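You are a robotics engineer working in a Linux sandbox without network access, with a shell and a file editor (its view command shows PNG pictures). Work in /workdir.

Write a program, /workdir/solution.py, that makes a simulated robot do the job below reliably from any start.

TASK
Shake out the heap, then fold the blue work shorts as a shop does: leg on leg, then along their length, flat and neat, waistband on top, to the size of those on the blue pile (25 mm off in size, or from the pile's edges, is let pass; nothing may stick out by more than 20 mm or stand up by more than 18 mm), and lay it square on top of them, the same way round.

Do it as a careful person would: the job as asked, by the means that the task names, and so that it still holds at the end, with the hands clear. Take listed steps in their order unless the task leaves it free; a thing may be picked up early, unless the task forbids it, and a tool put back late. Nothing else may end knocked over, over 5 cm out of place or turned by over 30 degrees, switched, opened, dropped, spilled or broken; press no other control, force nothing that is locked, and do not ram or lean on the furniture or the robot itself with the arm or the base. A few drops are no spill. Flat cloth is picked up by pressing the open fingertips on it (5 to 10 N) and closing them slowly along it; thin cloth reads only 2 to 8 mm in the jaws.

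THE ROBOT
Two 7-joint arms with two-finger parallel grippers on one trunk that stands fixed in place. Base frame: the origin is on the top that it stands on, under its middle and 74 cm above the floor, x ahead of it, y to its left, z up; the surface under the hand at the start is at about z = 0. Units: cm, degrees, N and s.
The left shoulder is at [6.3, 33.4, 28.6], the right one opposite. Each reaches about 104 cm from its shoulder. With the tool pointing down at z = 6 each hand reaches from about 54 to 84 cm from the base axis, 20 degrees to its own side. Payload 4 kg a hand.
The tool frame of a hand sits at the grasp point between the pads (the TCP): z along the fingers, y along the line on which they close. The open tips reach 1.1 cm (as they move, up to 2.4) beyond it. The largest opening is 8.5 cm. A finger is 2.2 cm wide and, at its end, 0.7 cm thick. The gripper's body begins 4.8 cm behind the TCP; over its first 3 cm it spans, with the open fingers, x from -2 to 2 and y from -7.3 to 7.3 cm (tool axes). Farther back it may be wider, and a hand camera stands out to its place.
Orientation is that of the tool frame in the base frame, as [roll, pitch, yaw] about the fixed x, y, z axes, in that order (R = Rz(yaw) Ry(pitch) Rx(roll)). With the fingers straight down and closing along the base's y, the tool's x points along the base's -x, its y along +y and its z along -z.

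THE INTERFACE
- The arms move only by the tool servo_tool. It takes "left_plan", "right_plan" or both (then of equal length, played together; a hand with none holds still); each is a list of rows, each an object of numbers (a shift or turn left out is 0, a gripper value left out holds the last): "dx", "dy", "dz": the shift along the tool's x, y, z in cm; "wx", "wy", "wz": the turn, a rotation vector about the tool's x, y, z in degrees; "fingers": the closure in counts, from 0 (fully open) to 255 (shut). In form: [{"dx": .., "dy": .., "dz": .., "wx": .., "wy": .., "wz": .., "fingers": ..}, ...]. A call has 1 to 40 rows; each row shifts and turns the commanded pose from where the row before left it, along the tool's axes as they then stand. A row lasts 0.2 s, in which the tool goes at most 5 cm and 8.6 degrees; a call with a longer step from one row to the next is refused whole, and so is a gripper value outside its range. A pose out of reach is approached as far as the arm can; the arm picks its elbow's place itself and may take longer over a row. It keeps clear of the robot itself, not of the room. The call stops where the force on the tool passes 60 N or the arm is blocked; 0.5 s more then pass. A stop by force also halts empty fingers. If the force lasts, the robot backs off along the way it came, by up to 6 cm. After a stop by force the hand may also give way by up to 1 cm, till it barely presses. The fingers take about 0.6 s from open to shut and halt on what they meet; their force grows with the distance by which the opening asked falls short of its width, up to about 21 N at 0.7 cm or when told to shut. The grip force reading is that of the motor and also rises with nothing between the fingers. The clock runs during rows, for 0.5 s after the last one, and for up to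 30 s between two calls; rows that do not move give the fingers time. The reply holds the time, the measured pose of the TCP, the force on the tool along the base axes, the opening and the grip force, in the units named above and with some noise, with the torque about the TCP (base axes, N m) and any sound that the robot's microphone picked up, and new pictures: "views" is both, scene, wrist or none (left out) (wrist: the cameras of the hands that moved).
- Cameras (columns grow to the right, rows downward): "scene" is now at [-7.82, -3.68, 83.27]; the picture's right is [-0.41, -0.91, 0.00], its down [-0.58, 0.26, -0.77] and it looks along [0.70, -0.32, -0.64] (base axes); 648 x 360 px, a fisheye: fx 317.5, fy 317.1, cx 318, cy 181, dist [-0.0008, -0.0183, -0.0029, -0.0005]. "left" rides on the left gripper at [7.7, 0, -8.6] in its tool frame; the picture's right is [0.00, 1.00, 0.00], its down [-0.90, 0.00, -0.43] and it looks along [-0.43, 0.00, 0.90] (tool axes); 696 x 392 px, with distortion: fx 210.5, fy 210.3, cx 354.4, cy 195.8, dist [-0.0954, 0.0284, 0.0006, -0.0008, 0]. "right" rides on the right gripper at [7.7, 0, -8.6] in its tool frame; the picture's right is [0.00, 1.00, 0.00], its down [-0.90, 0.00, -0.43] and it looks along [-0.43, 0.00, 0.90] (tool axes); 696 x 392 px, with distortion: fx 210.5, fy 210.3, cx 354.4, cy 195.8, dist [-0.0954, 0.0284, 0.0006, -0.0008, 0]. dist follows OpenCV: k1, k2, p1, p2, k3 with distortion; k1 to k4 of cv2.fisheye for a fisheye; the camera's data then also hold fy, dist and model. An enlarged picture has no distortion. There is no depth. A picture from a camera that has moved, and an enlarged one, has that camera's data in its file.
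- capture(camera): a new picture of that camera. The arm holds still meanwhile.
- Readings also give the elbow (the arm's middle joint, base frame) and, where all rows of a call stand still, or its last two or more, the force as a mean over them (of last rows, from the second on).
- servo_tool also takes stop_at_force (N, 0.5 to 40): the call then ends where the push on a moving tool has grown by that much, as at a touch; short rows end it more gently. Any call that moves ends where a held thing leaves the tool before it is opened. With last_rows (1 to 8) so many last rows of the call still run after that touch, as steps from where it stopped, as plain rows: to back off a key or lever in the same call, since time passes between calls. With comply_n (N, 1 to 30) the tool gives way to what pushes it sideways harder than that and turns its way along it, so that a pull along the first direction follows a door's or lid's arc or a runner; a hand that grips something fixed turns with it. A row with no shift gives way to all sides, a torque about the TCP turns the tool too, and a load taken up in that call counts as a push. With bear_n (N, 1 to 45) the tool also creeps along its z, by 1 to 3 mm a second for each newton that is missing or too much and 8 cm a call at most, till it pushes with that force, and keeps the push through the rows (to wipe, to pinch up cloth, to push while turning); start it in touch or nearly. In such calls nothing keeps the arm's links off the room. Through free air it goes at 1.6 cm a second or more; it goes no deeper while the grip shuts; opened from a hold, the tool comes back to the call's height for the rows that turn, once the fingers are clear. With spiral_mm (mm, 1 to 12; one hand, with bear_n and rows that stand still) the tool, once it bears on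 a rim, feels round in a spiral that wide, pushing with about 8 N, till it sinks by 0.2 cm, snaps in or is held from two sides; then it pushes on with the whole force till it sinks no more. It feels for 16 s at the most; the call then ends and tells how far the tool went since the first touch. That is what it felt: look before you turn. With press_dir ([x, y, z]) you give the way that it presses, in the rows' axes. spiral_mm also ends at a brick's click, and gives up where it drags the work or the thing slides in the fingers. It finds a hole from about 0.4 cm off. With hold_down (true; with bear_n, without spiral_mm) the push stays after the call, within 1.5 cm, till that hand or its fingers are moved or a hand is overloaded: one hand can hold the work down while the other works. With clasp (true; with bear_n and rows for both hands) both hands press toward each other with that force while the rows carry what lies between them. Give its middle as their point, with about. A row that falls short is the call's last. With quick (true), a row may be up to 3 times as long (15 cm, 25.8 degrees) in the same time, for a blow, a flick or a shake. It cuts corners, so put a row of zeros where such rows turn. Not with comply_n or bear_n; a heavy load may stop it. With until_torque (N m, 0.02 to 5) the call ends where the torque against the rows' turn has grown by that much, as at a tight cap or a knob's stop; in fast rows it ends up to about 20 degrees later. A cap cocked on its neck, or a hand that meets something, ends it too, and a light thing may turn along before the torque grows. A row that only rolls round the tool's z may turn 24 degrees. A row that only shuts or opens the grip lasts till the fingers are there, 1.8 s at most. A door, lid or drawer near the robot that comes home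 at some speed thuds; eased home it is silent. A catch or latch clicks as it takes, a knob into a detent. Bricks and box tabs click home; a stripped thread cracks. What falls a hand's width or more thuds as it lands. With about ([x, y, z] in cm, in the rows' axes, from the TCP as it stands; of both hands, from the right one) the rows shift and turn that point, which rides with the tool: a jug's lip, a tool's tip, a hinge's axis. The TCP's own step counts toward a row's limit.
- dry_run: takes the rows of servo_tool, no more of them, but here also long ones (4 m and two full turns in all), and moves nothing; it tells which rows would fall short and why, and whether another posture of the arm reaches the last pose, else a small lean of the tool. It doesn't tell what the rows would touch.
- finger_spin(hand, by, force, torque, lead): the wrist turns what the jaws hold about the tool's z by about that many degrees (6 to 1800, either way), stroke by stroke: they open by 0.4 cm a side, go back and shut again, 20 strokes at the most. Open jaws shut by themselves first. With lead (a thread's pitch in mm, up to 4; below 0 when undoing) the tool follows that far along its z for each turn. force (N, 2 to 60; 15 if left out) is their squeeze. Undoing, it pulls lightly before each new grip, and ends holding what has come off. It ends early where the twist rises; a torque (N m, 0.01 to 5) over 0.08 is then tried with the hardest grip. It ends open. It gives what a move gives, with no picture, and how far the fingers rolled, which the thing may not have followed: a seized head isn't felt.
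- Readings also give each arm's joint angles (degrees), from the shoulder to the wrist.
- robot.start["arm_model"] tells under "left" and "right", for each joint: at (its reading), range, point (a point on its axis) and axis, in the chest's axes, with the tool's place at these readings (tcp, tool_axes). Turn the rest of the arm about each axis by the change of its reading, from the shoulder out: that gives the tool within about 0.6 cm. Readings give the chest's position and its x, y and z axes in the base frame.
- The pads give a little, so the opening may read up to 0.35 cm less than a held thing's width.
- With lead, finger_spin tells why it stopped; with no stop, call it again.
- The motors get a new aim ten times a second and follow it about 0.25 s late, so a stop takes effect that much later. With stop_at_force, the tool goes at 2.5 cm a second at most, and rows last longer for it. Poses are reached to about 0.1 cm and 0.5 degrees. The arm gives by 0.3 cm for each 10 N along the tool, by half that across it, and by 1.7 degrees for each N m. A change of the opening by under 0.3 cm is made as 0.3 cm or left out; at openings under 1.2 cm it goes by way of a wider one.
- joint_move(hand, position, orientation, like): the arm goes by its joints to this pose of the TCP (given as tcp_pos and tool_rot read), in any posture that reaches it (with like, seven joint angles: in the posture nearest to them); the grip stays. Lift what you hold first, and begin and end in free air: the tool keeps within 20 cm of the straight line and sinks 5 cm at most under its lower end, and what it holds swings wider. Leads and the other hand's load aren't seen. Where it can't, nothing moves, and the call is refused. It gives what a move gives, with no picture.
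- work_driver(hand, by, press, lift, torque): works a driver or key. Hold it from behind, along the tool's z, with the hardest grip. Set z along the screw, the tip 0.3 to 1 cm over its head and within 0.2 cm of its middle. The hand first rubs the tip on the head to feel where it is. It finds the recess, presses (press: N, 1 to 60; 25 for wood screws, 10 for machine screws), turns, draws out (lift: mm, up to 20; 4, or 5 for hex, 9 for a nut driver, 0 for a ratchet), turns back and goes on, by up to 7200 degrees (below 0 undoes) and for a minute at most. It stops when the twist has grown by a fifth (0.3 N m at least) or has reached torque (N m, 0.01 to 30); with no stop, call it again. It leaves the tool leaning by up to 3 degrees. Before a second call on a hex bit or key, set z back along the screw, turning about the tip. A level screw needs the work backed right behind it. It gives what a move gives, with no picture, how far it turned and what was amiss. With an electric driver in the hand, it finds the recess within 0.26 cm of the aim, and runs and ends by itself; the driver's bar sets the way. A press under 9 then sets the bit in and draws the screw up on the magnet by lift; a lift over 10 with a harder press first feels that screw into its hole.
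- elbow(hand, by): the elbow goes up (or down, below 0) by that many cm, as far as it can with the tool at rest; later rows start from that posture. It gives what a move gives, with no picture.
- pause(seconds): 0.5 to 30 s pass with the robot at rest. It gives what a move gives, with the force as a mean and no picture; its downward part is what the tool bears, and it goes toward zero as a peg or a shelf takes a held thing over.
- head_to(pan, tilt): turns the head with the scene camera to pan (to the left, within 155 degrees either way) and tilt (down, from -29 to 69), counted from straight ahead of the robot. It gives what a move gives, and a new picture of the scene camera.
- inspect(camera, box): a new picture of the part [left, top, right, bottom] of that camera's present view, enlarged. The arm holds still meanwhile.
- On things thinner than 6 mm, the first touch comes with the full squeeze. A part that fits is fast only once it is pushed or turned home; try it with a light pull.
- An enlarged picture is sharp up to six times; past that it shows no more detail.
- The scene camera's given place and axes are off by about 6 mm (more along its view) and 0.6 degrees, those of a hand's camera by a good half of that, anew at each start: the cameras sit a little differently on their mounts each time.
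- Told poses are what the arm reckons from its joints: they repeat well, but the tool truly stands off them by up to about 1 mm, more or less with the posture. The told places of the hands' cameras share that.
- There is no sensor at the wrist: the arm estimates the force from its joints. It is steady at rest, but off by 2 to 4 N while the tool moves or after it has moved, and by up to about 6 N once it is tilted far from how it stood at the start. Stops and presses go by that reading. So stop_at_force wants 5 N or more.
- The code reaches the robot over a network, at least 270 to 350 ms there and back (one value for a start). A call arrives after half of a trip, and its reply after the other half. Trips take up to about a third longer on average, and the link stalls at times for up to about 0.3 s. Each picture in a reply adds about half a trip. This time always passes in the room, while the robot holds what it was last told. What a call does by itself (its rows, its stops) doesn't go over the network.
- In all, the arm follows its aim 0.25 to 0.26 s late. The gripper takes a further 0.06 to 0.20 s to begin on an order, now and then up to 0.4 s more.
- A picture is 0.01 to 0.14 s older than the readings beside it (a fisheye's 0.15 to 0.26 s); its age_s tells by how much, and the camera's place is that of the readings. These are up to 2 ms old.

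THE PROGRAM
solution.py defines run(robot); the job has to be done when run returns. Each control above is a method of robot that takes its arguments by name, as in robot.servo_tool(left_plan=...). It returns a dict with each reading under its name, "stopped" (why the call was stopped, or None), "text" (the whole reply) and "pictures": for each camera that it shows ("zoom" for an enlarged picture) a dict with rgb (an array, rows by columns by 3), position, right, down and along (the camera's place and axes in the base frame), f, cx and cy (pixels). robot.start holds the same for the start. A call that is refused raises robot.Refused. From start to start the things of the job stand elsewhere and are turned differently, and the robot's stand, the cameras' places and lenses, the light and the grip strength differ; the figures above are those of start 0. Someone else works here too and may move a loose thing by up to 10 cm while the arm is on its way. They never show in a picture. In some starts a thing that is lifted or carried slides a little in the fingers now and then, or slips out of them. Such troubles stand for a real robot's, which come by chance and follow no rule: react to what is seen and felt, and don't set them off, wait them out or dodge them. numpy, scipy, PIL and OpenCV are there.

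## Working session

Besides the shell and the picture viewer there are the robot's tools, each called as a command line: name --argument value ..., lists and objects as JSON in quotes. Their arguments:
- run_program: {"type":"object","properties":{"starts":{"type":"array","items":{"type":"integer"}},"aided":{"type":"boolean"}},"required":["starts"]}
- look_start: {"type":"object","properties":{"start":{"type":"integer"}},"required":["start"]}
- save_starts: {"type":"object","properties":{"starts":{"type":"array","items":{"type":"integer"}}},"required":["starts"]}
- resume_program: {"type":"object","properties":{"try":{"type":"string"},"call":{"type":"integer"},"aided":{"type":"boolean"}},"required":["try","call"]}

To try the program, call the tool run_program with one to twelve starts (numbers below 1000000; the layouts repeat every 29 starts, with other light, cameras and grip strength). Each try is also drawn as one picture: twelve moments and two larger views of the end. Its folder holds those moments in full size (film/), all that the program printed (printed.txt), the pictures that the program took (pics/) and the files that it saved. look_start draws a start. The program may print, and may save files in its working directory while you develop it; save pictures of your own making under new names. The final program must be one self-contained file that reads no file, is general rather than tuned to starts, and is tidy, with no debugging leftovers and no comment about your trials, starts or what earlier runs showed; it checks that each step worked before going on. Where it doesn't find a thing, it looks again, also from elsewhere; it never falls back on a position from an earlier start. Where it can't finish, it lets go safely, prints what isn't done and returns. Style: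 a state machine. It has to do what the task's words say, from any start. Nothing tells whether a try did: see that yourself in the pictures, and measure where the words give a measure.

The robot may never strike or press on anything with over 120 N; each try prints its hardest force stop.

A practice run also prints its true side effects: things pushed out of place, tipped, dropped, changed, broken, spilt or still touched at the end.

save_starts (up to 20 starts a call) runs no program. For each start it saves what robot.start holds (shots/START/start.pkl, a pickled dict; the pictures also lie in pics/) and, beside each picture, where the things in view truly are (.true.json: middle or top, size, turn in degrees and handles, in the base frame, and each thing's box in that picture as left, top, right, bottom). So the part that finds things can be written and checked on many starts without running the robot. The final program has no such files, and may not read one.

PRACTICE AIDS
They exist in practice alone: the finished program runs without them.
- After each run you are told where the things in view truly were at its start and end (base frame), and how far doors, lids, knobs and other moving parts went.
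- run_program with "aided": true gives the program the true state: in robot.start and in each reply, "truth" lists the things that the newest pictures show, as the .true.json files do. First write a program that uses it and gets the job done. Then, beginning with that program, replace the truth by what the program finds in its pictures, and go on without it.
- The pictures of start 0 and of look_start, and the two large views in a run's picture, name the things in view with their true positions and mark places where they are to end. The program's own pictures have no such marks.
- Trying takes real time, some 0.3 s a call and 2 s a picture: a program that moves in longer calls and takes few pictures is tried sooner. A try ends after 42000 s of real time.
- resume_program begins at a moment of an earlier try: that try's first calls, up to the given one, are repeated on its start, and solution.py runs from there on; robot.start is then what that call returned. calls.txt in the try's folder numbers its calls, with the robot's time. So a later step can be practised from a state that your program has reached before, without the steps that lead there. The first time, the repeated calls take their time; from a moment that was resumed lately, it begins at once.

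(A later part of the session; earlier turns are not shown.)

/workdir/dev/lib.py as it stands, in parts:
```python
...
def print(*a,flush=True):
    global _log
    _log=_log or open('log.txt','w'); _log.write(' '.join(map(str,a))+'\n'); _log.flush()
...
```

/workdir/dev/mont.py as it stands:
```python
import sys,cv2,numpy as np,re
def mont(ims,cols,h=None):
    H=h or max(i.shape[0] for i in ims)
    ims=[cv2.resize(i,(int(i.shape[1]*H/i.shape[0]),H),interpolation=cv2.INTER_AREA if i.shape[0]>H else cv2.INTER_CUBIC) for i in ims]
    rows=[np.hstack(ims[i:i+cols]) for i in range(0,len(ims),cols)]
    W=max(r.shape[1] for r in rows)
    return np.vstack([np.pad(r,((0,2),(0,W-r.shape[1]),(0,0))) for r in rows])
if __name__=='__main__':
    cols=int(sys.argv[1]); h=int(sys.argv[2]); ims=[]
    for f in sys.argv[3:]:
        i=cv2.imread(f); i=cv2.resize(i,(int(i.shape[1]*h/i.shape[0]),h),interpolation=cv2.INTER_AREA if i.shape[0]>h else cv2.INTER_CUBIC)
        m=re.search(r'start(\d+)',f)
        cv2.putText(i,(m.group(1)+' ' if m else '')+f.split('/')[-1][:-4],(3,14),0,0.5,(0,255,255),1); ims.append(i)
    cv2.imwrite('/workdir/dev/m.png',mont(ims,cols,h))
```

View /workdir/dev/m.png

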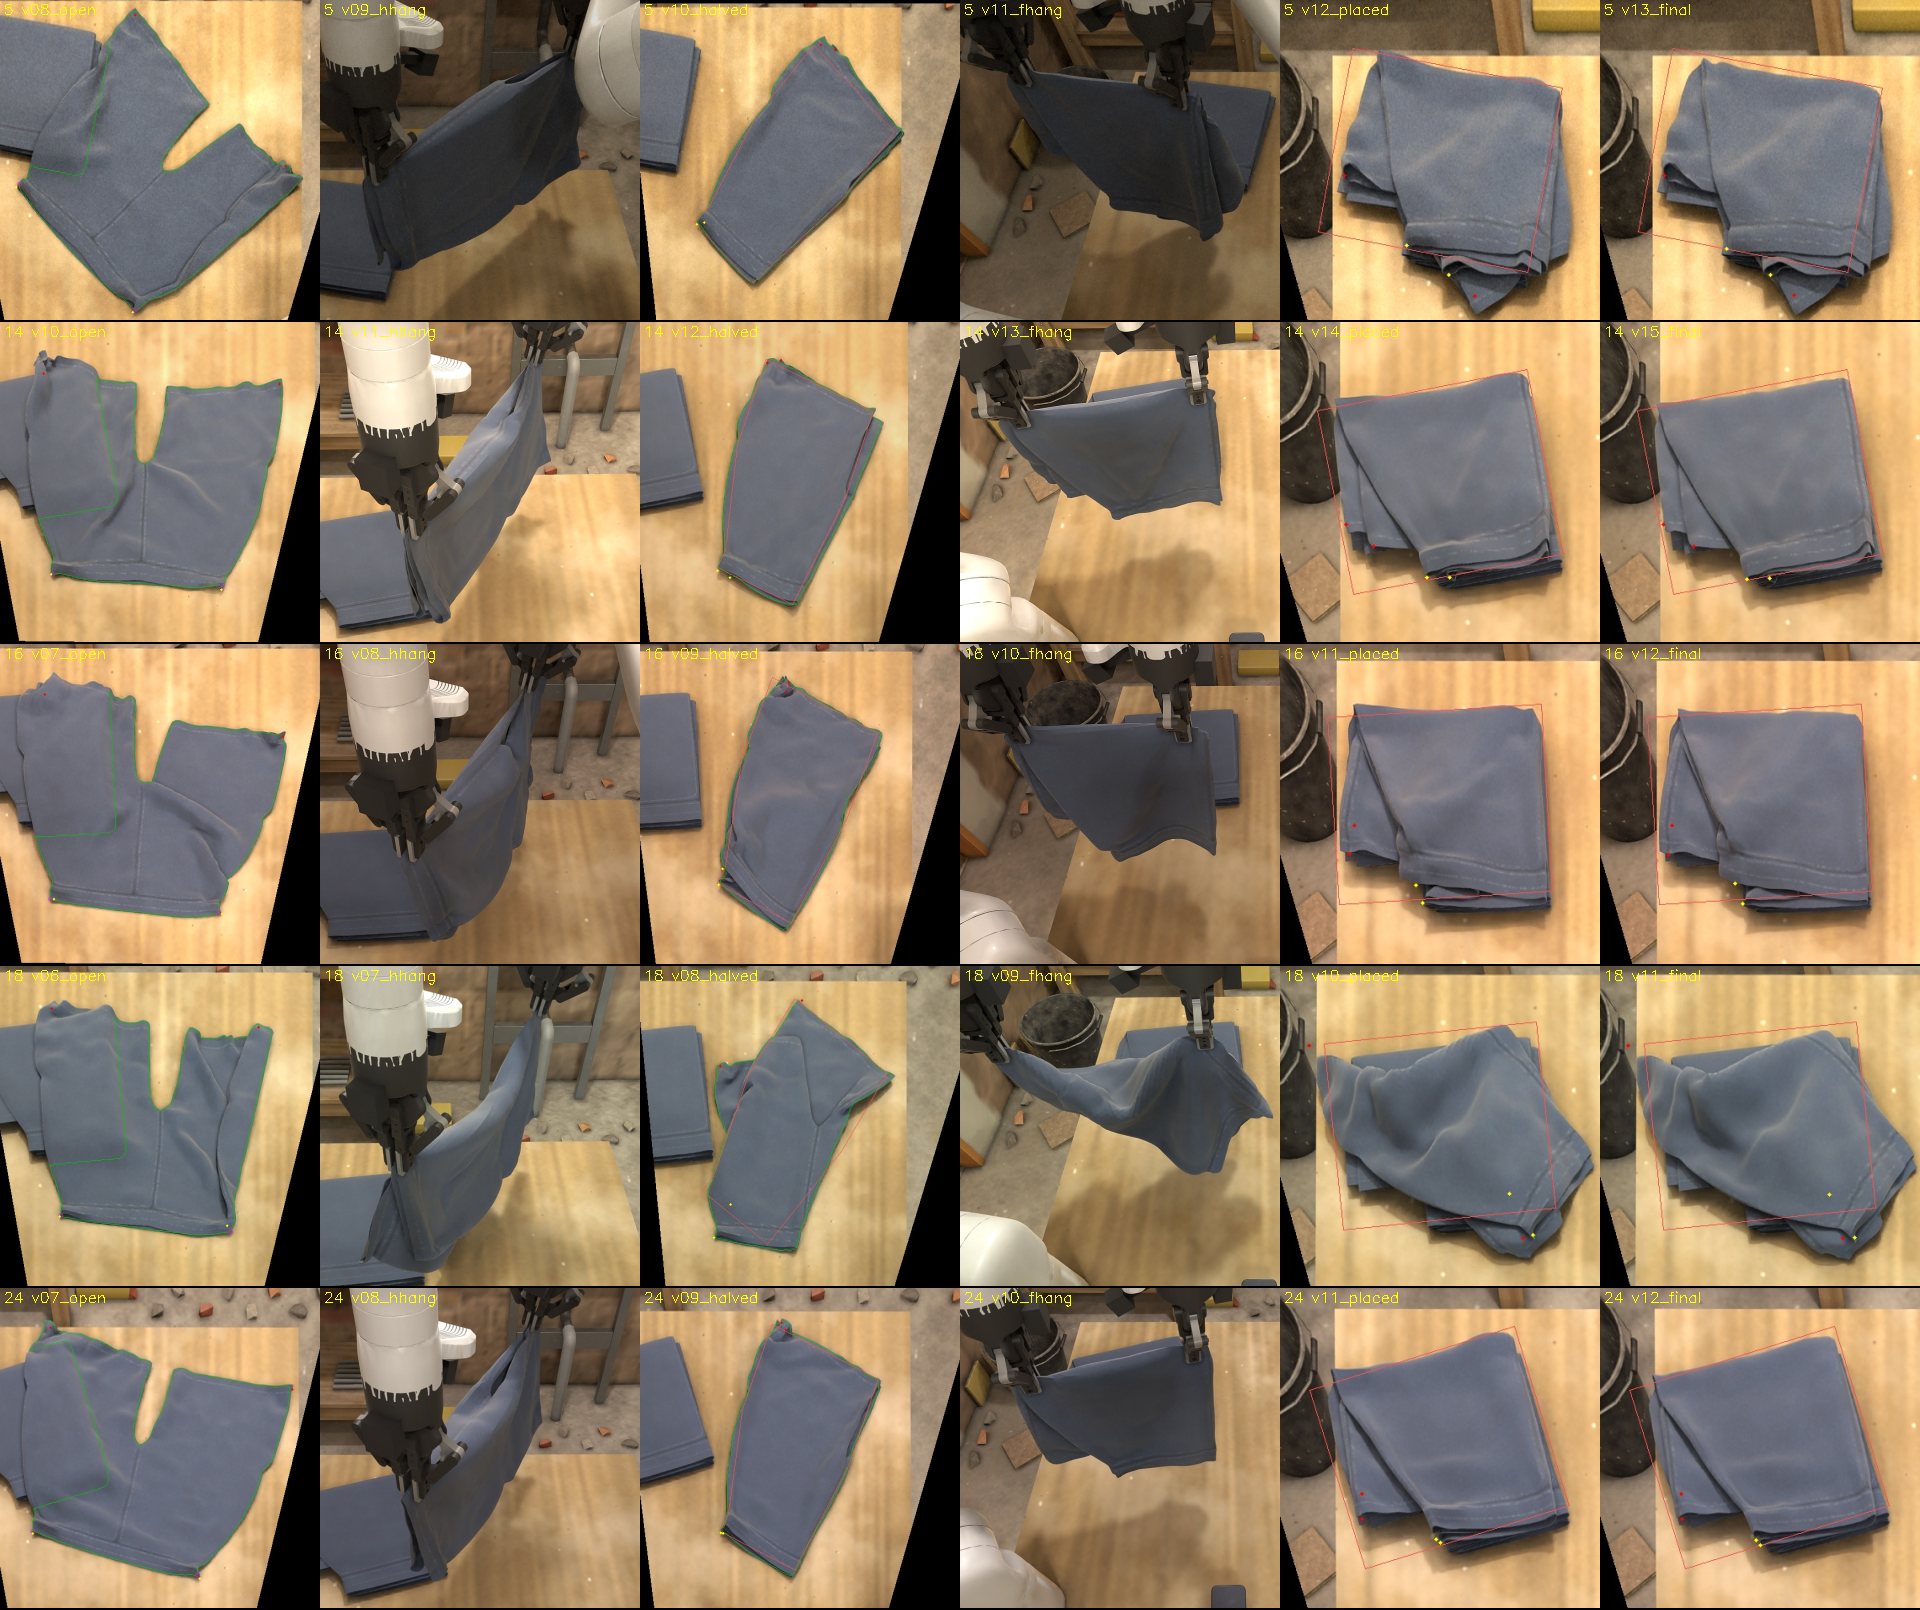

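```bash
cd /workdir; tail -4 runs/037_start14/log.txt | cut -c1-120; ls -l --time-style=full-iso runs/037_start14/log.txt runs/037_start14/film.png; for s in 5 14 16 18 24; do grep -h "^halved\|^fold\|^gap\|^pile" runs/037_start$s/log.txt | cut -c1-260; grep "^pinch" runs/037_start$s/log.txt | tail -4 | sed 's/J\[[^]]*\]//g' | cut -c1-200; echo; done; python3 dev/mont.py 6 320 runs/037_start{0,1,2,4,5,14,19,23}/*apex*
```

```text
== pat_flat
show final t 322.9 cpu 6038 | l [39.9,55.9,26.0,0.0,0.0,0.1] F[1,-1,-1] w3.48 J[-41,16,-9,93,2,72,32] | r [40.2,-56.0,26
   T [[44.6, 32.7, 3.5], [47.9, 37.2, 3.9], [39.8, 24.9, 4.2], [39.9, 21.5, 4.0]] neck [42.8, 6.8, 6.0] top 6.2 open 0.3
FINAL final own [[11.5, 7.5], [15.3, 3.4], [4.7, 13.7], [1.4, 14.3], [-13.6, 14.2]] z [3.5, 3.9, 4.2, 4.0] top 6.2 quad 
-rw-r--r-- 1 agent agent 1643988 1970-01-01 00:00:00.000000000 +0000 runs/037_start14/film.png
-rw-r--r-- 1 agent agent    9770 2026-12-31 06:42:35.682306089 +0000 runs/037_start14/log.txt
pile 0.07 [62.7 22.4] 80.1
pile 0.106 [62.6 21.8] 79.2
gap -1.5836856306330789 [[25.5, -1.0, 0.5], [28.5, -2.5, 2.0], [31.5, -2.8, 2.8], [34.5, -3.0, 3.2], [37.5, -3.2, 3.8], [40.5, -3.8, 3.8]] [[42.2, -3.8, 4.0]]
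halved 0.098 [21.8 -7. ] -47.1 area 1194.8125
pile 0.107 [62.6 21.7] 79.2
fold {'left': np.float64(26.159045680066235), 'right': np.float64(0.1721061445498545)} [46.27108234 29.23730627] 0.029553374607163986
pinch t 174.5 cpu 3851 | l [41.5,0.9,0.3,-80.0,-0.0,-0.3] F[-1,2,8] w1.08  | r [46.9,-30.1,0.3,99.7,0.2,-0.1] F[2,0,7] w0.68 
pinch t 204.7 cpu 4371 | l [39.9,56.1,26.0,0.0,-0.3,-0.2] F[-2,2,0] w4.0  | r [51.7,-15.6,0.2,-47.2,0.3,0.1] F[-1,0,7] w2.48 
pinch t 214.0 cpu 4547 | l [29.2,9.0,0.4,-47.3,0.2,-0.1] F[-1,0,7] w0.96  | r [55.2,-19.4,0.4,-47.8,0.1,0.1] F[1,1,7] w0.36 
pinch t 241.1 cpu 5018 | l [57.8,-10.5,0.5,41.1,0.4,-0.2] F[-1,3,8] w1.2  | r [41.2,-24.6,0.5,41.4,0.3,-0.4] F[2,0,10] w1.08 

pile 0.07 [54.1 23.3] 101.4
pile 0.096 [54.2 22.9] 101.0
gap -0.6977655307877855 [[25.8, -0.2, 1.5], [28.8, -2.0, 2.8], [31.8, -2.5, 3.0], [34.8, -3.0, 3.5], [37.8, -3.2, 3.2], [40.8, -3.5, 3.5]] [[42.8, -4.0, 3.5]]
halved 0.102 [ 20.3 -14.5] -26.2 area 1211.1875
pile 0.097 [54.2 22.9] 101.0
fold {'left': np.float64(27.773245289491943), 'right': np.float64(-0.17766040418738985)} [45.77900152 29.21591145] 0.030869400217994326
pinch t 213.7 cpu 4957 | l [38.0,-13.8,0.3,-46.4,0.2,-0.1] F[2,1,6] w0.84  | r [59.7,-37.0,0.3,-46.7,0.5,0.1] F[0,-3,7] w0.8 
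pinch t 243.1 cpu 5326 | l [39.8,55.9,26.1,0.1,0.2,0.3] F[0,-1,-1] w3.96  | r [59.0,-3.2,0.2,-4.4,0.3,0.2] F[2,-1,6] w2.44 
pinch t 257.4 cpu 5477 | l [26.8,-1.2,0.4,-4.1,-0.0,-0.3] F[0,1,7] w0.8  | r [65.2,-3.7,0.2,-4.1,0.3,0.1] F[2,-1,7] w0.44 
pinch t 284.9 cpu 5787 | l [54.9,-4.3,0.4,62.2,0.1,-0.4] F[-2,0,10] w0.52  | r [43.6,-24.8,0.5,62.2,0.4,0.0] F[-1,0,8] w0.76 

pile 0.071 [56.9 22.9] 94.0
pile 0.096 [56.9 22.4] 93.5
gap -1.2102598906417417 [[27.2, -0.5, 0.8], [30.2, -2.2, 2.2], [33.2, -3.0, 2.8], [36.2, -3.8, 3.0], [39.2, -4.5, 3.2]] [[41.2, -6.2, 3.5]]
halved 0.081 [ 22.9 -13.3] -28.1 area 1141.3125
pile 0.1 [56.9 22.4] 93.5
fold {'left': np.float64(26.39389312825808), 'right': np.float64(1.1979547757277365)} [44.56858071 28.00907773] 0.06653063767416756
pinch t 155.4 cpu 3616 | l [36.6,0.9,0.4,-58.7,0.1,0.1] F[2,-2,6] w0.99  | r [53.6,-26.9,0.3,121.9,0.3,-0.3] F[-2,0,9] w0.53 
pinch t 182.8 cpu 4141 | l [40.1,55.9,25.8,-0.0,-0.1,0.2] F[0,0,0] w3.96  | r [60.4,-2.3,0.2,-4.5,0.2,0.4] F[-2,-1,7] w2.31 
pinch t 198.0 cpu 4471 | l [26.8,0.6,0.3,-4.5,0.1,-0.4] F[-1,1,7] w0.79  | r [64.2,-2.7,0.3,-4.8,0.2,0.5] F[-1,3,7] w0.33 
pinch t 227.5 cpu 5022 | l [57.5,-4.7,0.6,58.0,0.3,0.1] F[1,0,9] w0.76  | r [46.1,-22.1,0.5,58.0,0.5,0.0] F[0,-1,12] w0.53 

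pile 0.063 [55.2 19.8] 96.8
pile 0.095 [55.3 19.3] 96.0
gap -1.1603605696436388 [[25.0, -1.2, -0.5], [28.0, -3.5, 1.8], [31.0, -4.0, 2.2], [34.0, -4.2, 2.5], [37.0, -4.5, 2.8], [40.0, -5.0, 3.0], [43.0, -5.5, 3.2]] [[43.5, -6.0, 3.5]]
halved 0.199 [24.4 -9.5] -38.8 area 1236.0
pile 0.096 [55.3 19.3] 96.0
fold {'left': np.float64(34.00460213191914), 'right': np.float64(2.4628673659903395)} [48.11440765 29.29268903] 0.025734172839218715
pinch t 126.6 cpu 2789 | l [32.3,-1.7,0.3,-49.2,0.4,0.0] F[3,0,8] w0.72  | r [53.4,-26.0,0.5,131.0,0.2,0.1] F[-1,1,7] w0.76 
pinch t 154.9 cpu 3258 | l [40.1,55.8,26.1,-0.2,0.0,0.1] F[1,-1,0] w4.0  | r [57.2,-7.0,0.2,-5.6,0.1,0.1] F[0,0,6] w2.36 
pinch t 170.4 cpu 3669 | l [28.1,-3.3,0.4,-5.3,0.2,0.3] F[2,-1,7] w0.56  | r [67.4,-7.9,0.2,-5.0,0.0,0.1] F[0,1,7] w0.36 
pinch t 196.8 cpu 4232 | l [61.7,-0.7,0.3,49.6,0.2,-0.1] F[3,-1,9] w0.36  | r [44.0,-21.1,0.4,49.9,0.1,-0.3] F[0,-1,8] w0.68 

pile 0.078 [52.7 23. ] 107.5
pile 0.097 [52.8 22.5] 107.3
gap -1.3496317501956447 [[24.2, 0.5, 1.2], [27.2, -1.0, 3.0], [30.2, -1.5, 3.2], [33.2, -2.0, 3.2], [36.2, -2.2, 3.2], [39.2, -2.2, 3.2], [42.2, -3.0, 3.2]] [[42.5, -3.0, 4.0]]
halved 0.068 [ 20.8 -14.2] -27.3 area 1162.375
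pile 0.099 [52.8 22.6] 107.2
fold {'left': np.float64(26.791331582105947), 'right': np.float64(0.27783620611653576)} [45.76413493 28.42814294] 0.05144654490172536
pinch t 155.0 cpu 3502 | l [33.2,-2.6,0.4,-55.7,-0.1,0.1] F[-1,-2,7] w0.53  | r [51.3,-29.0,0.3,124.7,0.3,-0.1] F[1,0,7] w0.67 
pinch t 182.9 cpu 4074 | l [40.0,55.8,26.2,-0.2,0.0,0.2] F[0,-3,0] w4.03  | r [60.0,-7.0,0.2,-14.8,0.1,0.4] F[0,-1,7] w2.76 
pinch t 193.2 cpu 4250 | l [28.9,0.7,0.3,-14.5,0.3,-0.2] F[0,-1,8] w0.91  | r [66.5,-8.7,0.3,-14.7,0.5,0.3] F[0,0,7] w0.36 
pinch t 217.9 cpu 4719 | l [54.9,-4.9,0.6,59.3,0.1,0.0] F[-1,-2,10] w0.77  | r [44.1,-23.5,0.5,59.9,0.5,0.1] F[-1,1,10] w0.65 
```

View /workdir/dev/m.png

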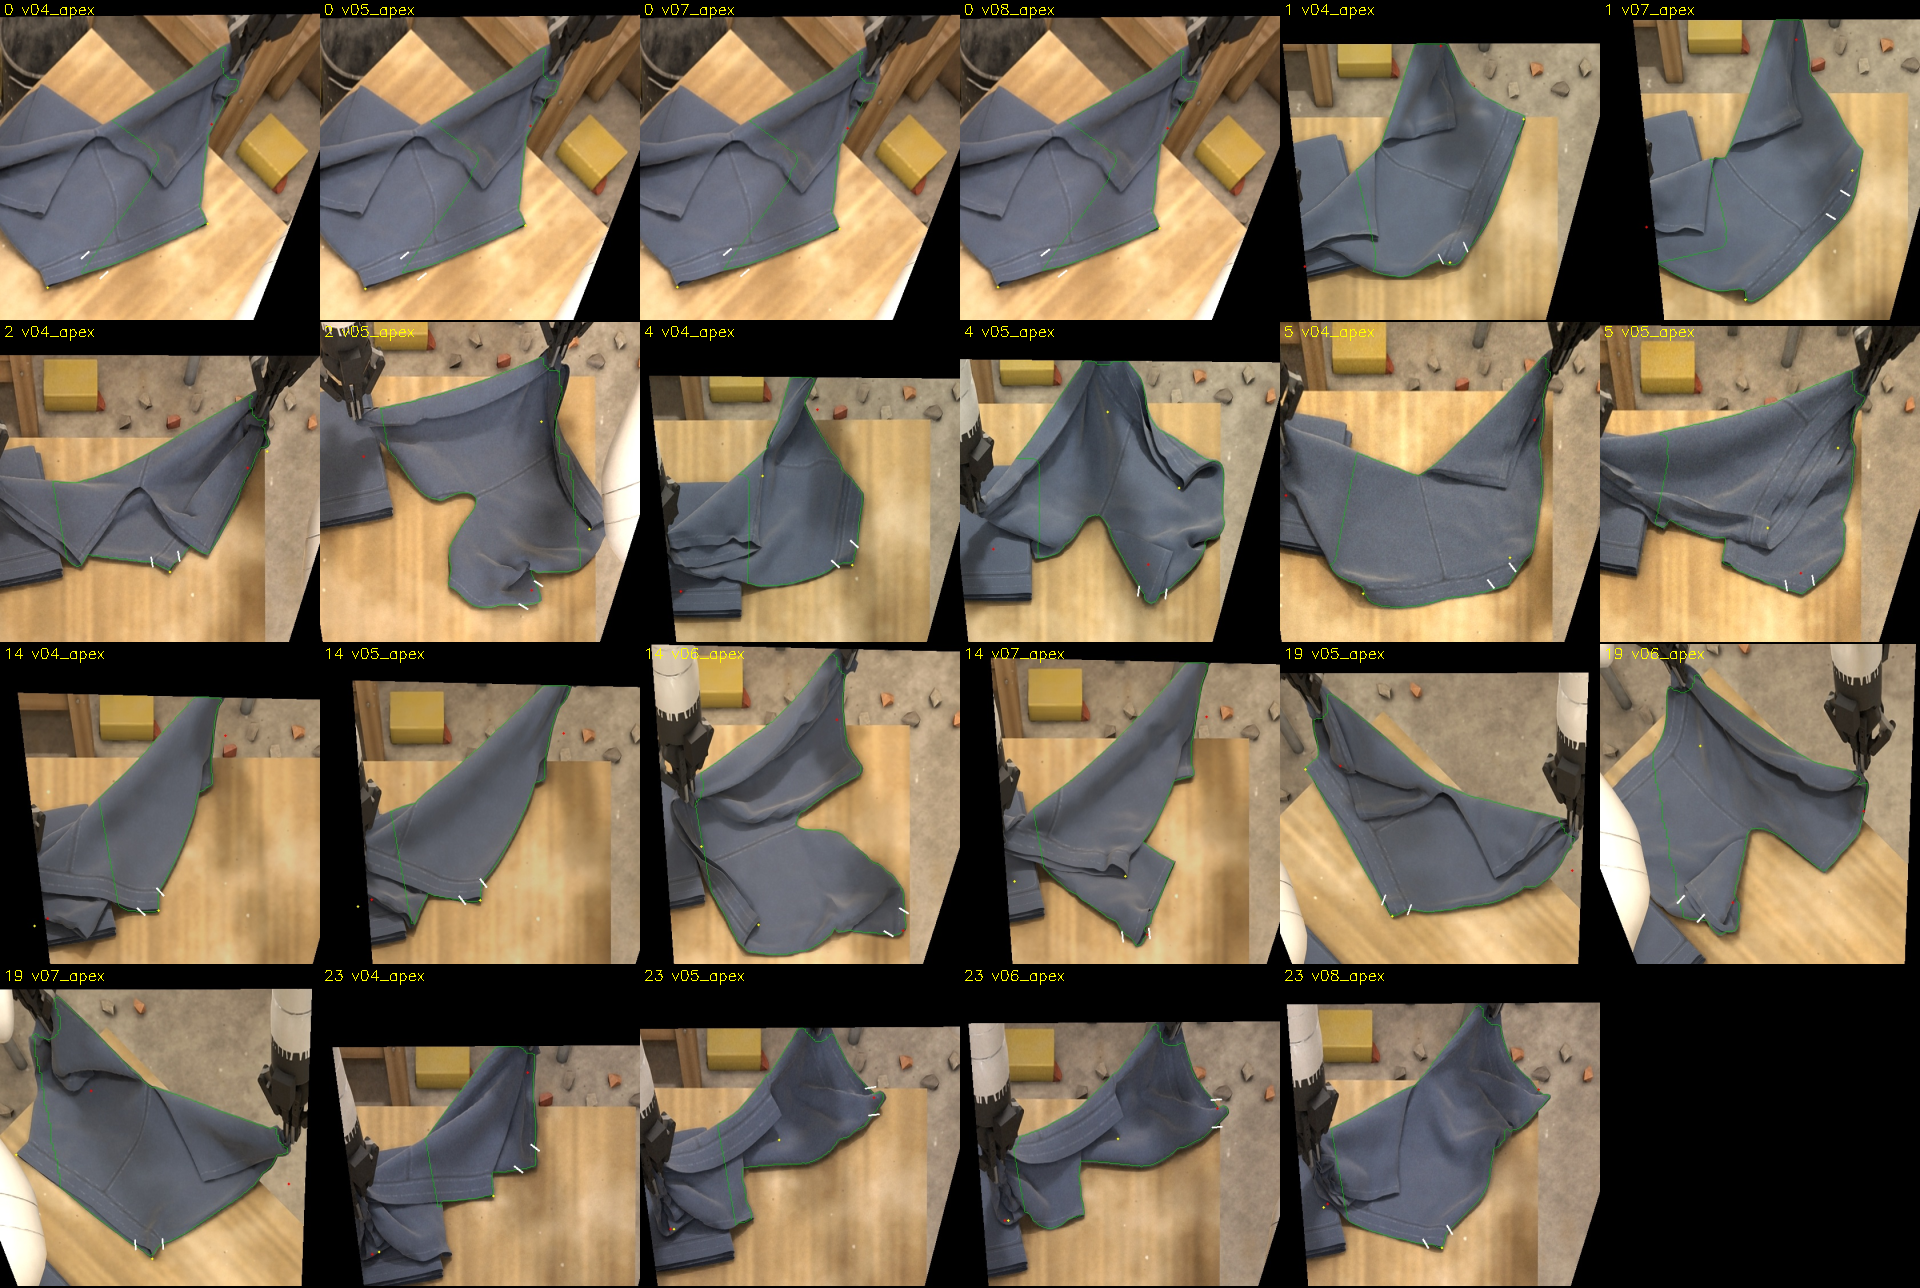

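```bash
cd /workdir; python3 - <<'E'
import re
L=[l.split() for l in open('runs/037_start24/calls.txt') if re.match(r'\d+ ',l)]
t0=0; out=[]
for l in L:
    t=float(l[1]); out.append('%s:%s+%.1f'%(l[0],l[3][:4],t-t0)); t0=t
print(' '.join(out))
E
grep -v "^   T" runs/037_start24/log.txt | cut -c1-42 | tr '\n' ';'; echo; grep -h "SHORT" runs/037_start{0,1,2,4,19}/log.txt | awk 'NR%4==1' | sed 's/left_ft_force[^|]*|//; s/[a-z]*_wrist_torque[^|]*|//g; s/[a-z]*_grip_force[^|]*|//g' | cut -c1-900; grep -h -A1 "SETBACK a move" runs/037_start1/log.txt | cut -c1-300
```

```text
1:join+6.3 2:join+6.0 3:head+1.8 4:serv+2.7 5:insp+0.3 6:insp+0.4 7:serv+2.2 8:insp+0.3 9:insp+0.5 10:serv+3.3 11:capt+1.3 12:insp+0.9 13:capt+4.5 14:serv+4.7 15:serv+9.1 16:serv+4.5 17:serv+4.3 18:capt+0.3 19:serv+4.8 20:insp+0.3 21:serv+5.2 22:serv+6.6 23:serv+1.4 24:serv+2.3 25:serv+4.0 26:serv+3.9 27:capt+0.3 28:serv+5.2 29:insp+0.3 30:serv+4.3 31:serv+4.8 32:serv+6.0 33:serv+3.0 34:serv+1.1 35:serv+3.1 36:serv+3.0 37:insp+0.3 38:serv+2.3 39:serv+2.7 40:serv+4.4 41:serv+4.4 42:serv+3.0 43:serv+1.7 44:serv+3.4 45:serv+3.9 46:insp+0.3 47:serv+3.4 48:serv+3.4 49:serv+8.8 50:serv+4.0 51:serv+2.8 52:insp+0.3 53:serv+4.5 54:serv+2.2 55:serv+4.0 56:insp+0.3 57:serv+5.0 58:serv+4.8 59:serv+2.0 60:serv+4.1 61:serv+4.2 62:serv+2.5 63:serv+2.5 64:insp+0.3 65:serv+3.5 66:serv+2.2 67:serv+3.3 68:insp+0.3 69:insp+1.0 70:serv+4.9 71:serv+4.2 72:serv+3.9 73:serv+2.1 74:insp+0.3 75:serv+3.5 76:serv+3.4 77:serv+4.1 78:insp+0.3 79:serv+5.2 80:serv+3.4 81:serv+3.5 82:serv+2.8 83:serv+2.8 84:serv+3.7 85:insp+0.4
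VAR {'limit': 200, 'slack': 2.5, 'wend': 1;== look_round;calib 4 [-0.53  0.29 -0.61 -0.05  0.41  0.;pile 0.078 [52.7 23. ] 107.5;pile 0.097 [52.8 22.5] 107.3;plan left ([29.0, -26.0], 80.0, 2.2) ([36.;== take_heap;show heap t 23.8 cpu 61 | l [40.1,55.9,25.;pinch t 44.3 cpu 438 | l [40.0,55.9,25.9,-;== take_tail;hang L 60.2 t 53.1 cpu 684 | l [40.0,56.0,;show tail t 58.2 cpu 839 | l [40.0,56.0,26;pinch t 70.3 cpu 1206 | l [55.2,-21.7,0.2,;== take_tail;hang L 64.5 t 81.9 cpu 1526 | l [28.8,-25.;show tail t 87.4 cpu 1667 | l [38.7,28.5,3;pinch t 96.8 cpu 1949 | l [38.6,28.6,37.5,;== lay_pair;span 56.3;waist width 37.6 angle 4;  edge [-5.5 -5.1 -2.4  7.7  8.8] rough 4.;show apex t 113.0 cpu 2447 | l [47.3,20.6,;pinch t 122.7 cpu 2691 | l [47.3,20.8,10.0;== lay_pair;span 58.0;waist width 36.0 angle 34;  edge [-1.1 -1.1 -0.6  0.   0.4] rough 0.;show pair t 139.1 cpu 3056 | l [46.9,20.9,;== lay_open;pinch t 155.0 cpu 3502 | l [33.2,-2.6,0.4,;whang t 161.8 cpu 3719 | l [78.6,3.6,52.7,;== check_open;waist width 37.2 angle -15;  edge [-1.6 -1.5 -1.2 -0.4 -0.2] rough 0.;show open t 172.8 cpu 3940 | l [40.0,55.8,;gap -1.3496317501956447 [[24.2, 0.5, 1.2],;== lay_halved;pinch t 182.9 cpu 4074 | l [40.0,55.8,26.2;pinch t 193.2 cpu 4250 | l [28.9,0.7,0.3,-;hhang t 198.2 cpu 4385 | l [31.5,6.5,37.6,;== check_halved;halved 0.068 [ 20.8 -14.2] -27.3 area 1162;show halved t 207.5 cpu 4569 | l [39.9,56.;pile 0.099 [52.8 22.6] 107.2;== lay_on_pile;fold {'left': np.float64(26.79133158210594;pinch t 217.9 cpu 4719 | l [54.9,-4.9,0.6,;fhang t 223.9 cpu 4894 | l [26.6,26.4,36.6;show placed t 235.2 cpu 5126 | l [39.8,55.;FINAL placed own [[13.0, 3.1], [14.1, 6.7];== pat_flat;show final t 256.9 cpu 5255 | l [39.8,56.0;FINAL final own [[13.1, 3.1], [14.2, 6.7],;
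SHORT 9.8 time: 218.1 | left_tcp_pos: [48.02, 26.02, 37.94] | left_tool_rot: [-179.7, -0.2, -68.7] |   left_width: 0.68 |  left_joint angles: [21.6, 15.1, 17.2, 76.0, -4.5, 89.2, 63.8] | left_elbow: [16.6, 29.38, 69.2] | right_tcp_pos: [34.67, -4.72, 12.71] | right_tool_rot: [179.7, -0.4, 111.3] | right_ft_force: [0.1, -1.1, 1.4] |  right_width: 6.09 |  right_joint angles: [175.3, -60.3, 92.3, 112.1, 63.0, 77.0, 7.5] | right_elbow: [42.19, -34.79, 50.0] | right hand out of reach, approached as far as the arm can: row 10 (row 10: joint 1 at its end (1 is at the shoulder); short by 7.3 cm and 0.0 degrees) | right joints allow a turn about the tool's z of: [180.0, -170.0] | chest position: [-0.01, 0.01, 28.58] | chest axes: [[1.0, 0.0, 0.0], [0.0, 1.0, 0.0], [0.0, 0.0, 1.0]] | head pan, tilt: [0.1, 52.1]
SHORT 11.4 time: 119.8 | left_tcp_pos: [43.33, -14.27, 13.93] | left_tool_rot: [-179.9, -0.2, 27.1] |   left_width: 6.05 |  left_joint angles: [61.4, 48.5, 20.7, 65.2, -16.3, 69.0, -68.5] | left_elbow: [21.7, 5.5, 56.29] | left hand out of reach, approached as far as the arm can: row 7 (row 7: the arm would meet the other arm; short by 2.7 cm and 2.0 degrees) | right_tcp_pos: [85.43, -14.92, 12.14] | right_tool_rot: [164.3, -16.8, 57.5] | right_ft_force: [1.0, -2.0, -0.2] |  right_width: 0.71 |  right_joint angles: [10.2, 66.4, -9.9, 33.2, 10.3, 58.0, 39.1] | right_elbow: [44.01, -26.69, 45.5] | left joints allow a turn about the tool's z of: [280.0, -20.0] | the left wrist leant on something, up to 5 N | chest position: [0.02, -0.02, 28.59] | chest axes: [[1.0, 0.0, 0.0], [0.0, 1.0, 0.0], [0.0, 0.0, 1.0]] | head pan, tilt: [0.0, 52.1]
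SHORT 19.2 time: 205.5 | left_tcp_pos: [47.62, 22.41, 10.65] | left_tool_rot: [-179.8, -0.1, -135.7] |   left_width: 0.32 |  left_joint angles: [-24.9, 50.1, -65.6, 105.0, 52.3, 61.6, 74.4] | left_elbow: [34.6, 47.2, 56.01] | right_tcp_pos: [28.82, -4.4, 18.36] | right_tool_rot: [-179.7, -0.9, 44.6] | right_ft_force: [3.4, 5.3, -2.7] |  right_width: 0.65 |  right_joint angles: [175.6, -42.5, 94.6, 114.5, 46.7, 68.4, -55.2] | right_elbow: [33.87, -33.88, 60.09] | right hand out of reach, approached as far as the arm can: row 1 (row 1: joint 1 at its end (1 is at the shoulder); short by 5.5 cm and 1.0 degrees) | left joints allow a turn about the tool's z of: [120.0, -340.0] | right joints allow a turn about the tool's z of: [120.0, -230.0] | chest position: [-0.0, -0.01, 28.57] | chest axes: [[1.0, 0.0, 0.0], [0.0, 1.0, 0.0], [0.0, 0.0, 1.0]] | head pan, tilt: [-0.1, 52.0]
SHORT 18.2 time: 155.0 | left_tcp_pos: [47.79, -12.2, 13.99] | left_tool_rot: [179.9, -0.1, 13.1] |   left_width: 6.0 |  left_joint angles: [47.9, 49.5, 1.6, 60.8, -1.2, 69.5, -59.5] | left_elbow: [27.9, 9.6, 55.91] | left hand out of reach, approached as far as the arm can: row 1 (row 1: the arm would meet the other arm; short by 4.5 cm and 6.0 degrees) | right_tcp_pos: [80.86, -12.73, 12.56] | right_tool_rot: [170.3, -13.2, 51.4] | right_ft_force: [-0.3, 0.6, 0.2] |  right_width: 0.53 |  right_joint angles: [10.6, 65.1, -17.9, 34.3, 18.2, 65.8, 29.0] | right_elbow: [43.51, -26.5, 46.49] | left joints allow a turn about the tool's z of: [260.0, -20.0] | chest position: [-0.02, -0.01, 28.57] | chest axes: [[1.0, 0.0, 0.0], [0.0, 1.0, 0.0], [0.0, 0.0, 1.0]] | head pan, tilt: [-0.1, 51.9]
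SHORT 14.1 time: 185.2 | left_tcp_pos: [81.38, 44.4, 12.36] | left_tool_rot: [-172.3, -11.8, -25.7] |   left_width: 0.65 |  left_joint angles: [1.1, 65.5, 38.0, 36.5, -37.4, 71.0, 46.0] | left_elbow: [44.5, 32.91, 45.7] | right_tcp_pos: [50.92, 20.82, 14.08] | right_tool_rot: [-179.1, -6.9, -5.1] | right_ft_force: [0.8, -0.9, -0.3] |  right_width: 6.04 |  right_joint angles: [55.5, 60.3, 10.8, 38.4, -4.3, 77.2, -54.7] | right_elbow: [27.2, -3.09, 49.31] | right hand out of reach, approached as far as the arm can: row 1 (row 1: the arm would meet the other arm; short by 4.4 cm and 4.0 degrees) | right joints allow a turn about the tool's z of: [130.0, -240.0] | chest position: [0.01, 0.0, 28.58] | chest axes: [[1.0, 0.0, 0.0], [0.0, 1.0, 0.0], [0.0, 0.0, 1.0]] | head pan, tilt: [-0.1, 52.0]
SETBACK a move was stopped: stopped in row 2 (left hand): the arm was blocked (arm near the other arm); the commanded pose is now the measured one
setback t 121.7 cpu 2598 | l [43.3,-14.4,11.5,27.1,0.1,0.2] F[2,0,-1] w6.05 J[62,49,21,65,-16,69,-69] | r [86.3,-14.7,9.9,55.2,22.2,5.3] F[1,-2,0] w0.71 J[10,66,-10,33,10,58,39]
```

```bash
cd /workdir; for s in 5 14 16 18 24 13; do grep -h "^[whf]hang" runs/037_start$s/log.txt | sed 's/J\[[^]]*\]//g; s/cpu [0-9]*//' | cut -c1-200;  done; python3 dev/mont.py 3 620 runs/037_start5/*halved* runs/037_start14/*halved* runs/037_start16/*halved* runs/037_start24/*halved* runs/037_start13/*_open*
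```

```text
whang t 181.4  | l [73.8,-13.0,52.4,-135.3,44.4,-30.1] F[0,2,0] w1.0  | r [50.7,-35.8,52.6,44.6,14.7,-1.0] F[2,2,-2] w0.64 
hhang t 219.3  | l [39.1,7.3,37.8,-44.6,0.1,0.2] F[0,1,-1] w0.52  | r [68.1,-21.4,37.4,-45.2,11.5,2.1] F[-2,3,-2] w0.36 
fhang t 246.6  | l [40.4,36.6,36.4,78.1,-0.2,-0.1] F[-2,-3,0] w0.4  | r [35.7,14.6,36.9,78.3,0.0,1.1] F[2,5,-2] w0.72 
whang t 221.8  | l [74.4,10.3,52.4,-94.9,38.5,-12.6] F[0,0,0] w0.48  | r [71.7,-21.9,52.5,-94.8,34.0,5.6] F[0,2,-3] w0.4 
hhang t 263.7  | l [31.3,6.6,37.7,-25.3,-0.1,0.0] F[0,0,-1] w0.52  | r [68.5,-10.8,37.3,-25.3,15.9,5.4] F[-1,-2,-2] w0.44 
fhang t 290.1  | l [28.2,29.7,36.7,99.5,-0.1,0.5] F[1,0,-2] w0.48  | r [32.0,6.4,36.7,99.5,-0.3,-0.0] F[1,0,-2] w0.68 
whang t 161.7  | l [75.8,12.5,52.5,-95.2,39.9,-12.1] F[-1,-2,0] w0.96  | r [73.0,-20.8,52.6,85.3,36.0,6.7] F[-2,1,1] w0.49 
hhang t 203.0  | l [31.8,6.2,37.8,-24.6,0.2,0.1] F[4,-2,-1] w0.76  | r [68.3,-10.5,37.4,-24.4,14.7,5.2] F[-3,0,-1] w0.33 
fhang t 232.7  | l [32.2,33.5,36.4,90.6,-0.4,0.1] F[0,-4,-1] w0.69  | r [32.0,11.3,36.7,90.3,-0.3,-0.0] F[-1,2,-1] w0.49 
whang t 133.4  | l [76.0,9.2,52.3,-95.2,41.0,-14.0] F[2,-2,0] w0.64  | r [72.9,-23.5,52.6,84.9,35.6,4.9] F[0,3,1] w0.52 
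hhang t 175.5  | l [35.9,4.4,37.6,-28.4,-0.1,-0.0] F[1,-2,-1] w0.52  | r [71.8,-16.6,37.7,-28.5,18.4,4.3] F[0,1,2] w0.28 
fhang t 202.8  | l [29.4,34.4,36.6,94.6,-0.4,0.1] F[2,-1,-1] w0.36  | r [31.6,7.1,36.8,95.0,-0.3,0.1] F[-1,1,0] w0.52 
whang t 161.8  | l [78.6,3.6,52.7,-105.1,45.2,-18.2] F[-1,-2,0] w0.48  | r [70.2,-28.2,52.6,74.9,31.6,2.2] F[0,2,0] w0.65 
hhang t 198.2  | l [31.5,6.5,37.6,-25.4,-0.1,0.4] F[-1,-2,-1] w0.91  | r [68.6,-10.7,37.6,-25.8,15.4,5.5] F[0,0,-2] w0.36 
fhang t 223.9  | l [26.6,26.4,36.6,103.3,-0.3,0.1] F[0,-4,-1] w0.65  | r [32.0,5.1,36.6,103.3,-0.2,-0.0] F[-1,1,0] w0.6 
whang t 139.5  | l [72.7,8.9,52.5,-95.3,37.7,-13.2] F[0,-2,-1] w0.22  | r [69.9,-26.3,52.3,-95.5,31.5,3.2] F[-1,2,-2] w0.37 
whang t 173.9  | l [73.0,8.9,52.6,-94.7,37.5,-13.2] F[0,-3,0] w0.37  | r [69.8,-26.3,52.7,85.0,31.7,3.7] F[-1,3,-1] w0.81 
```

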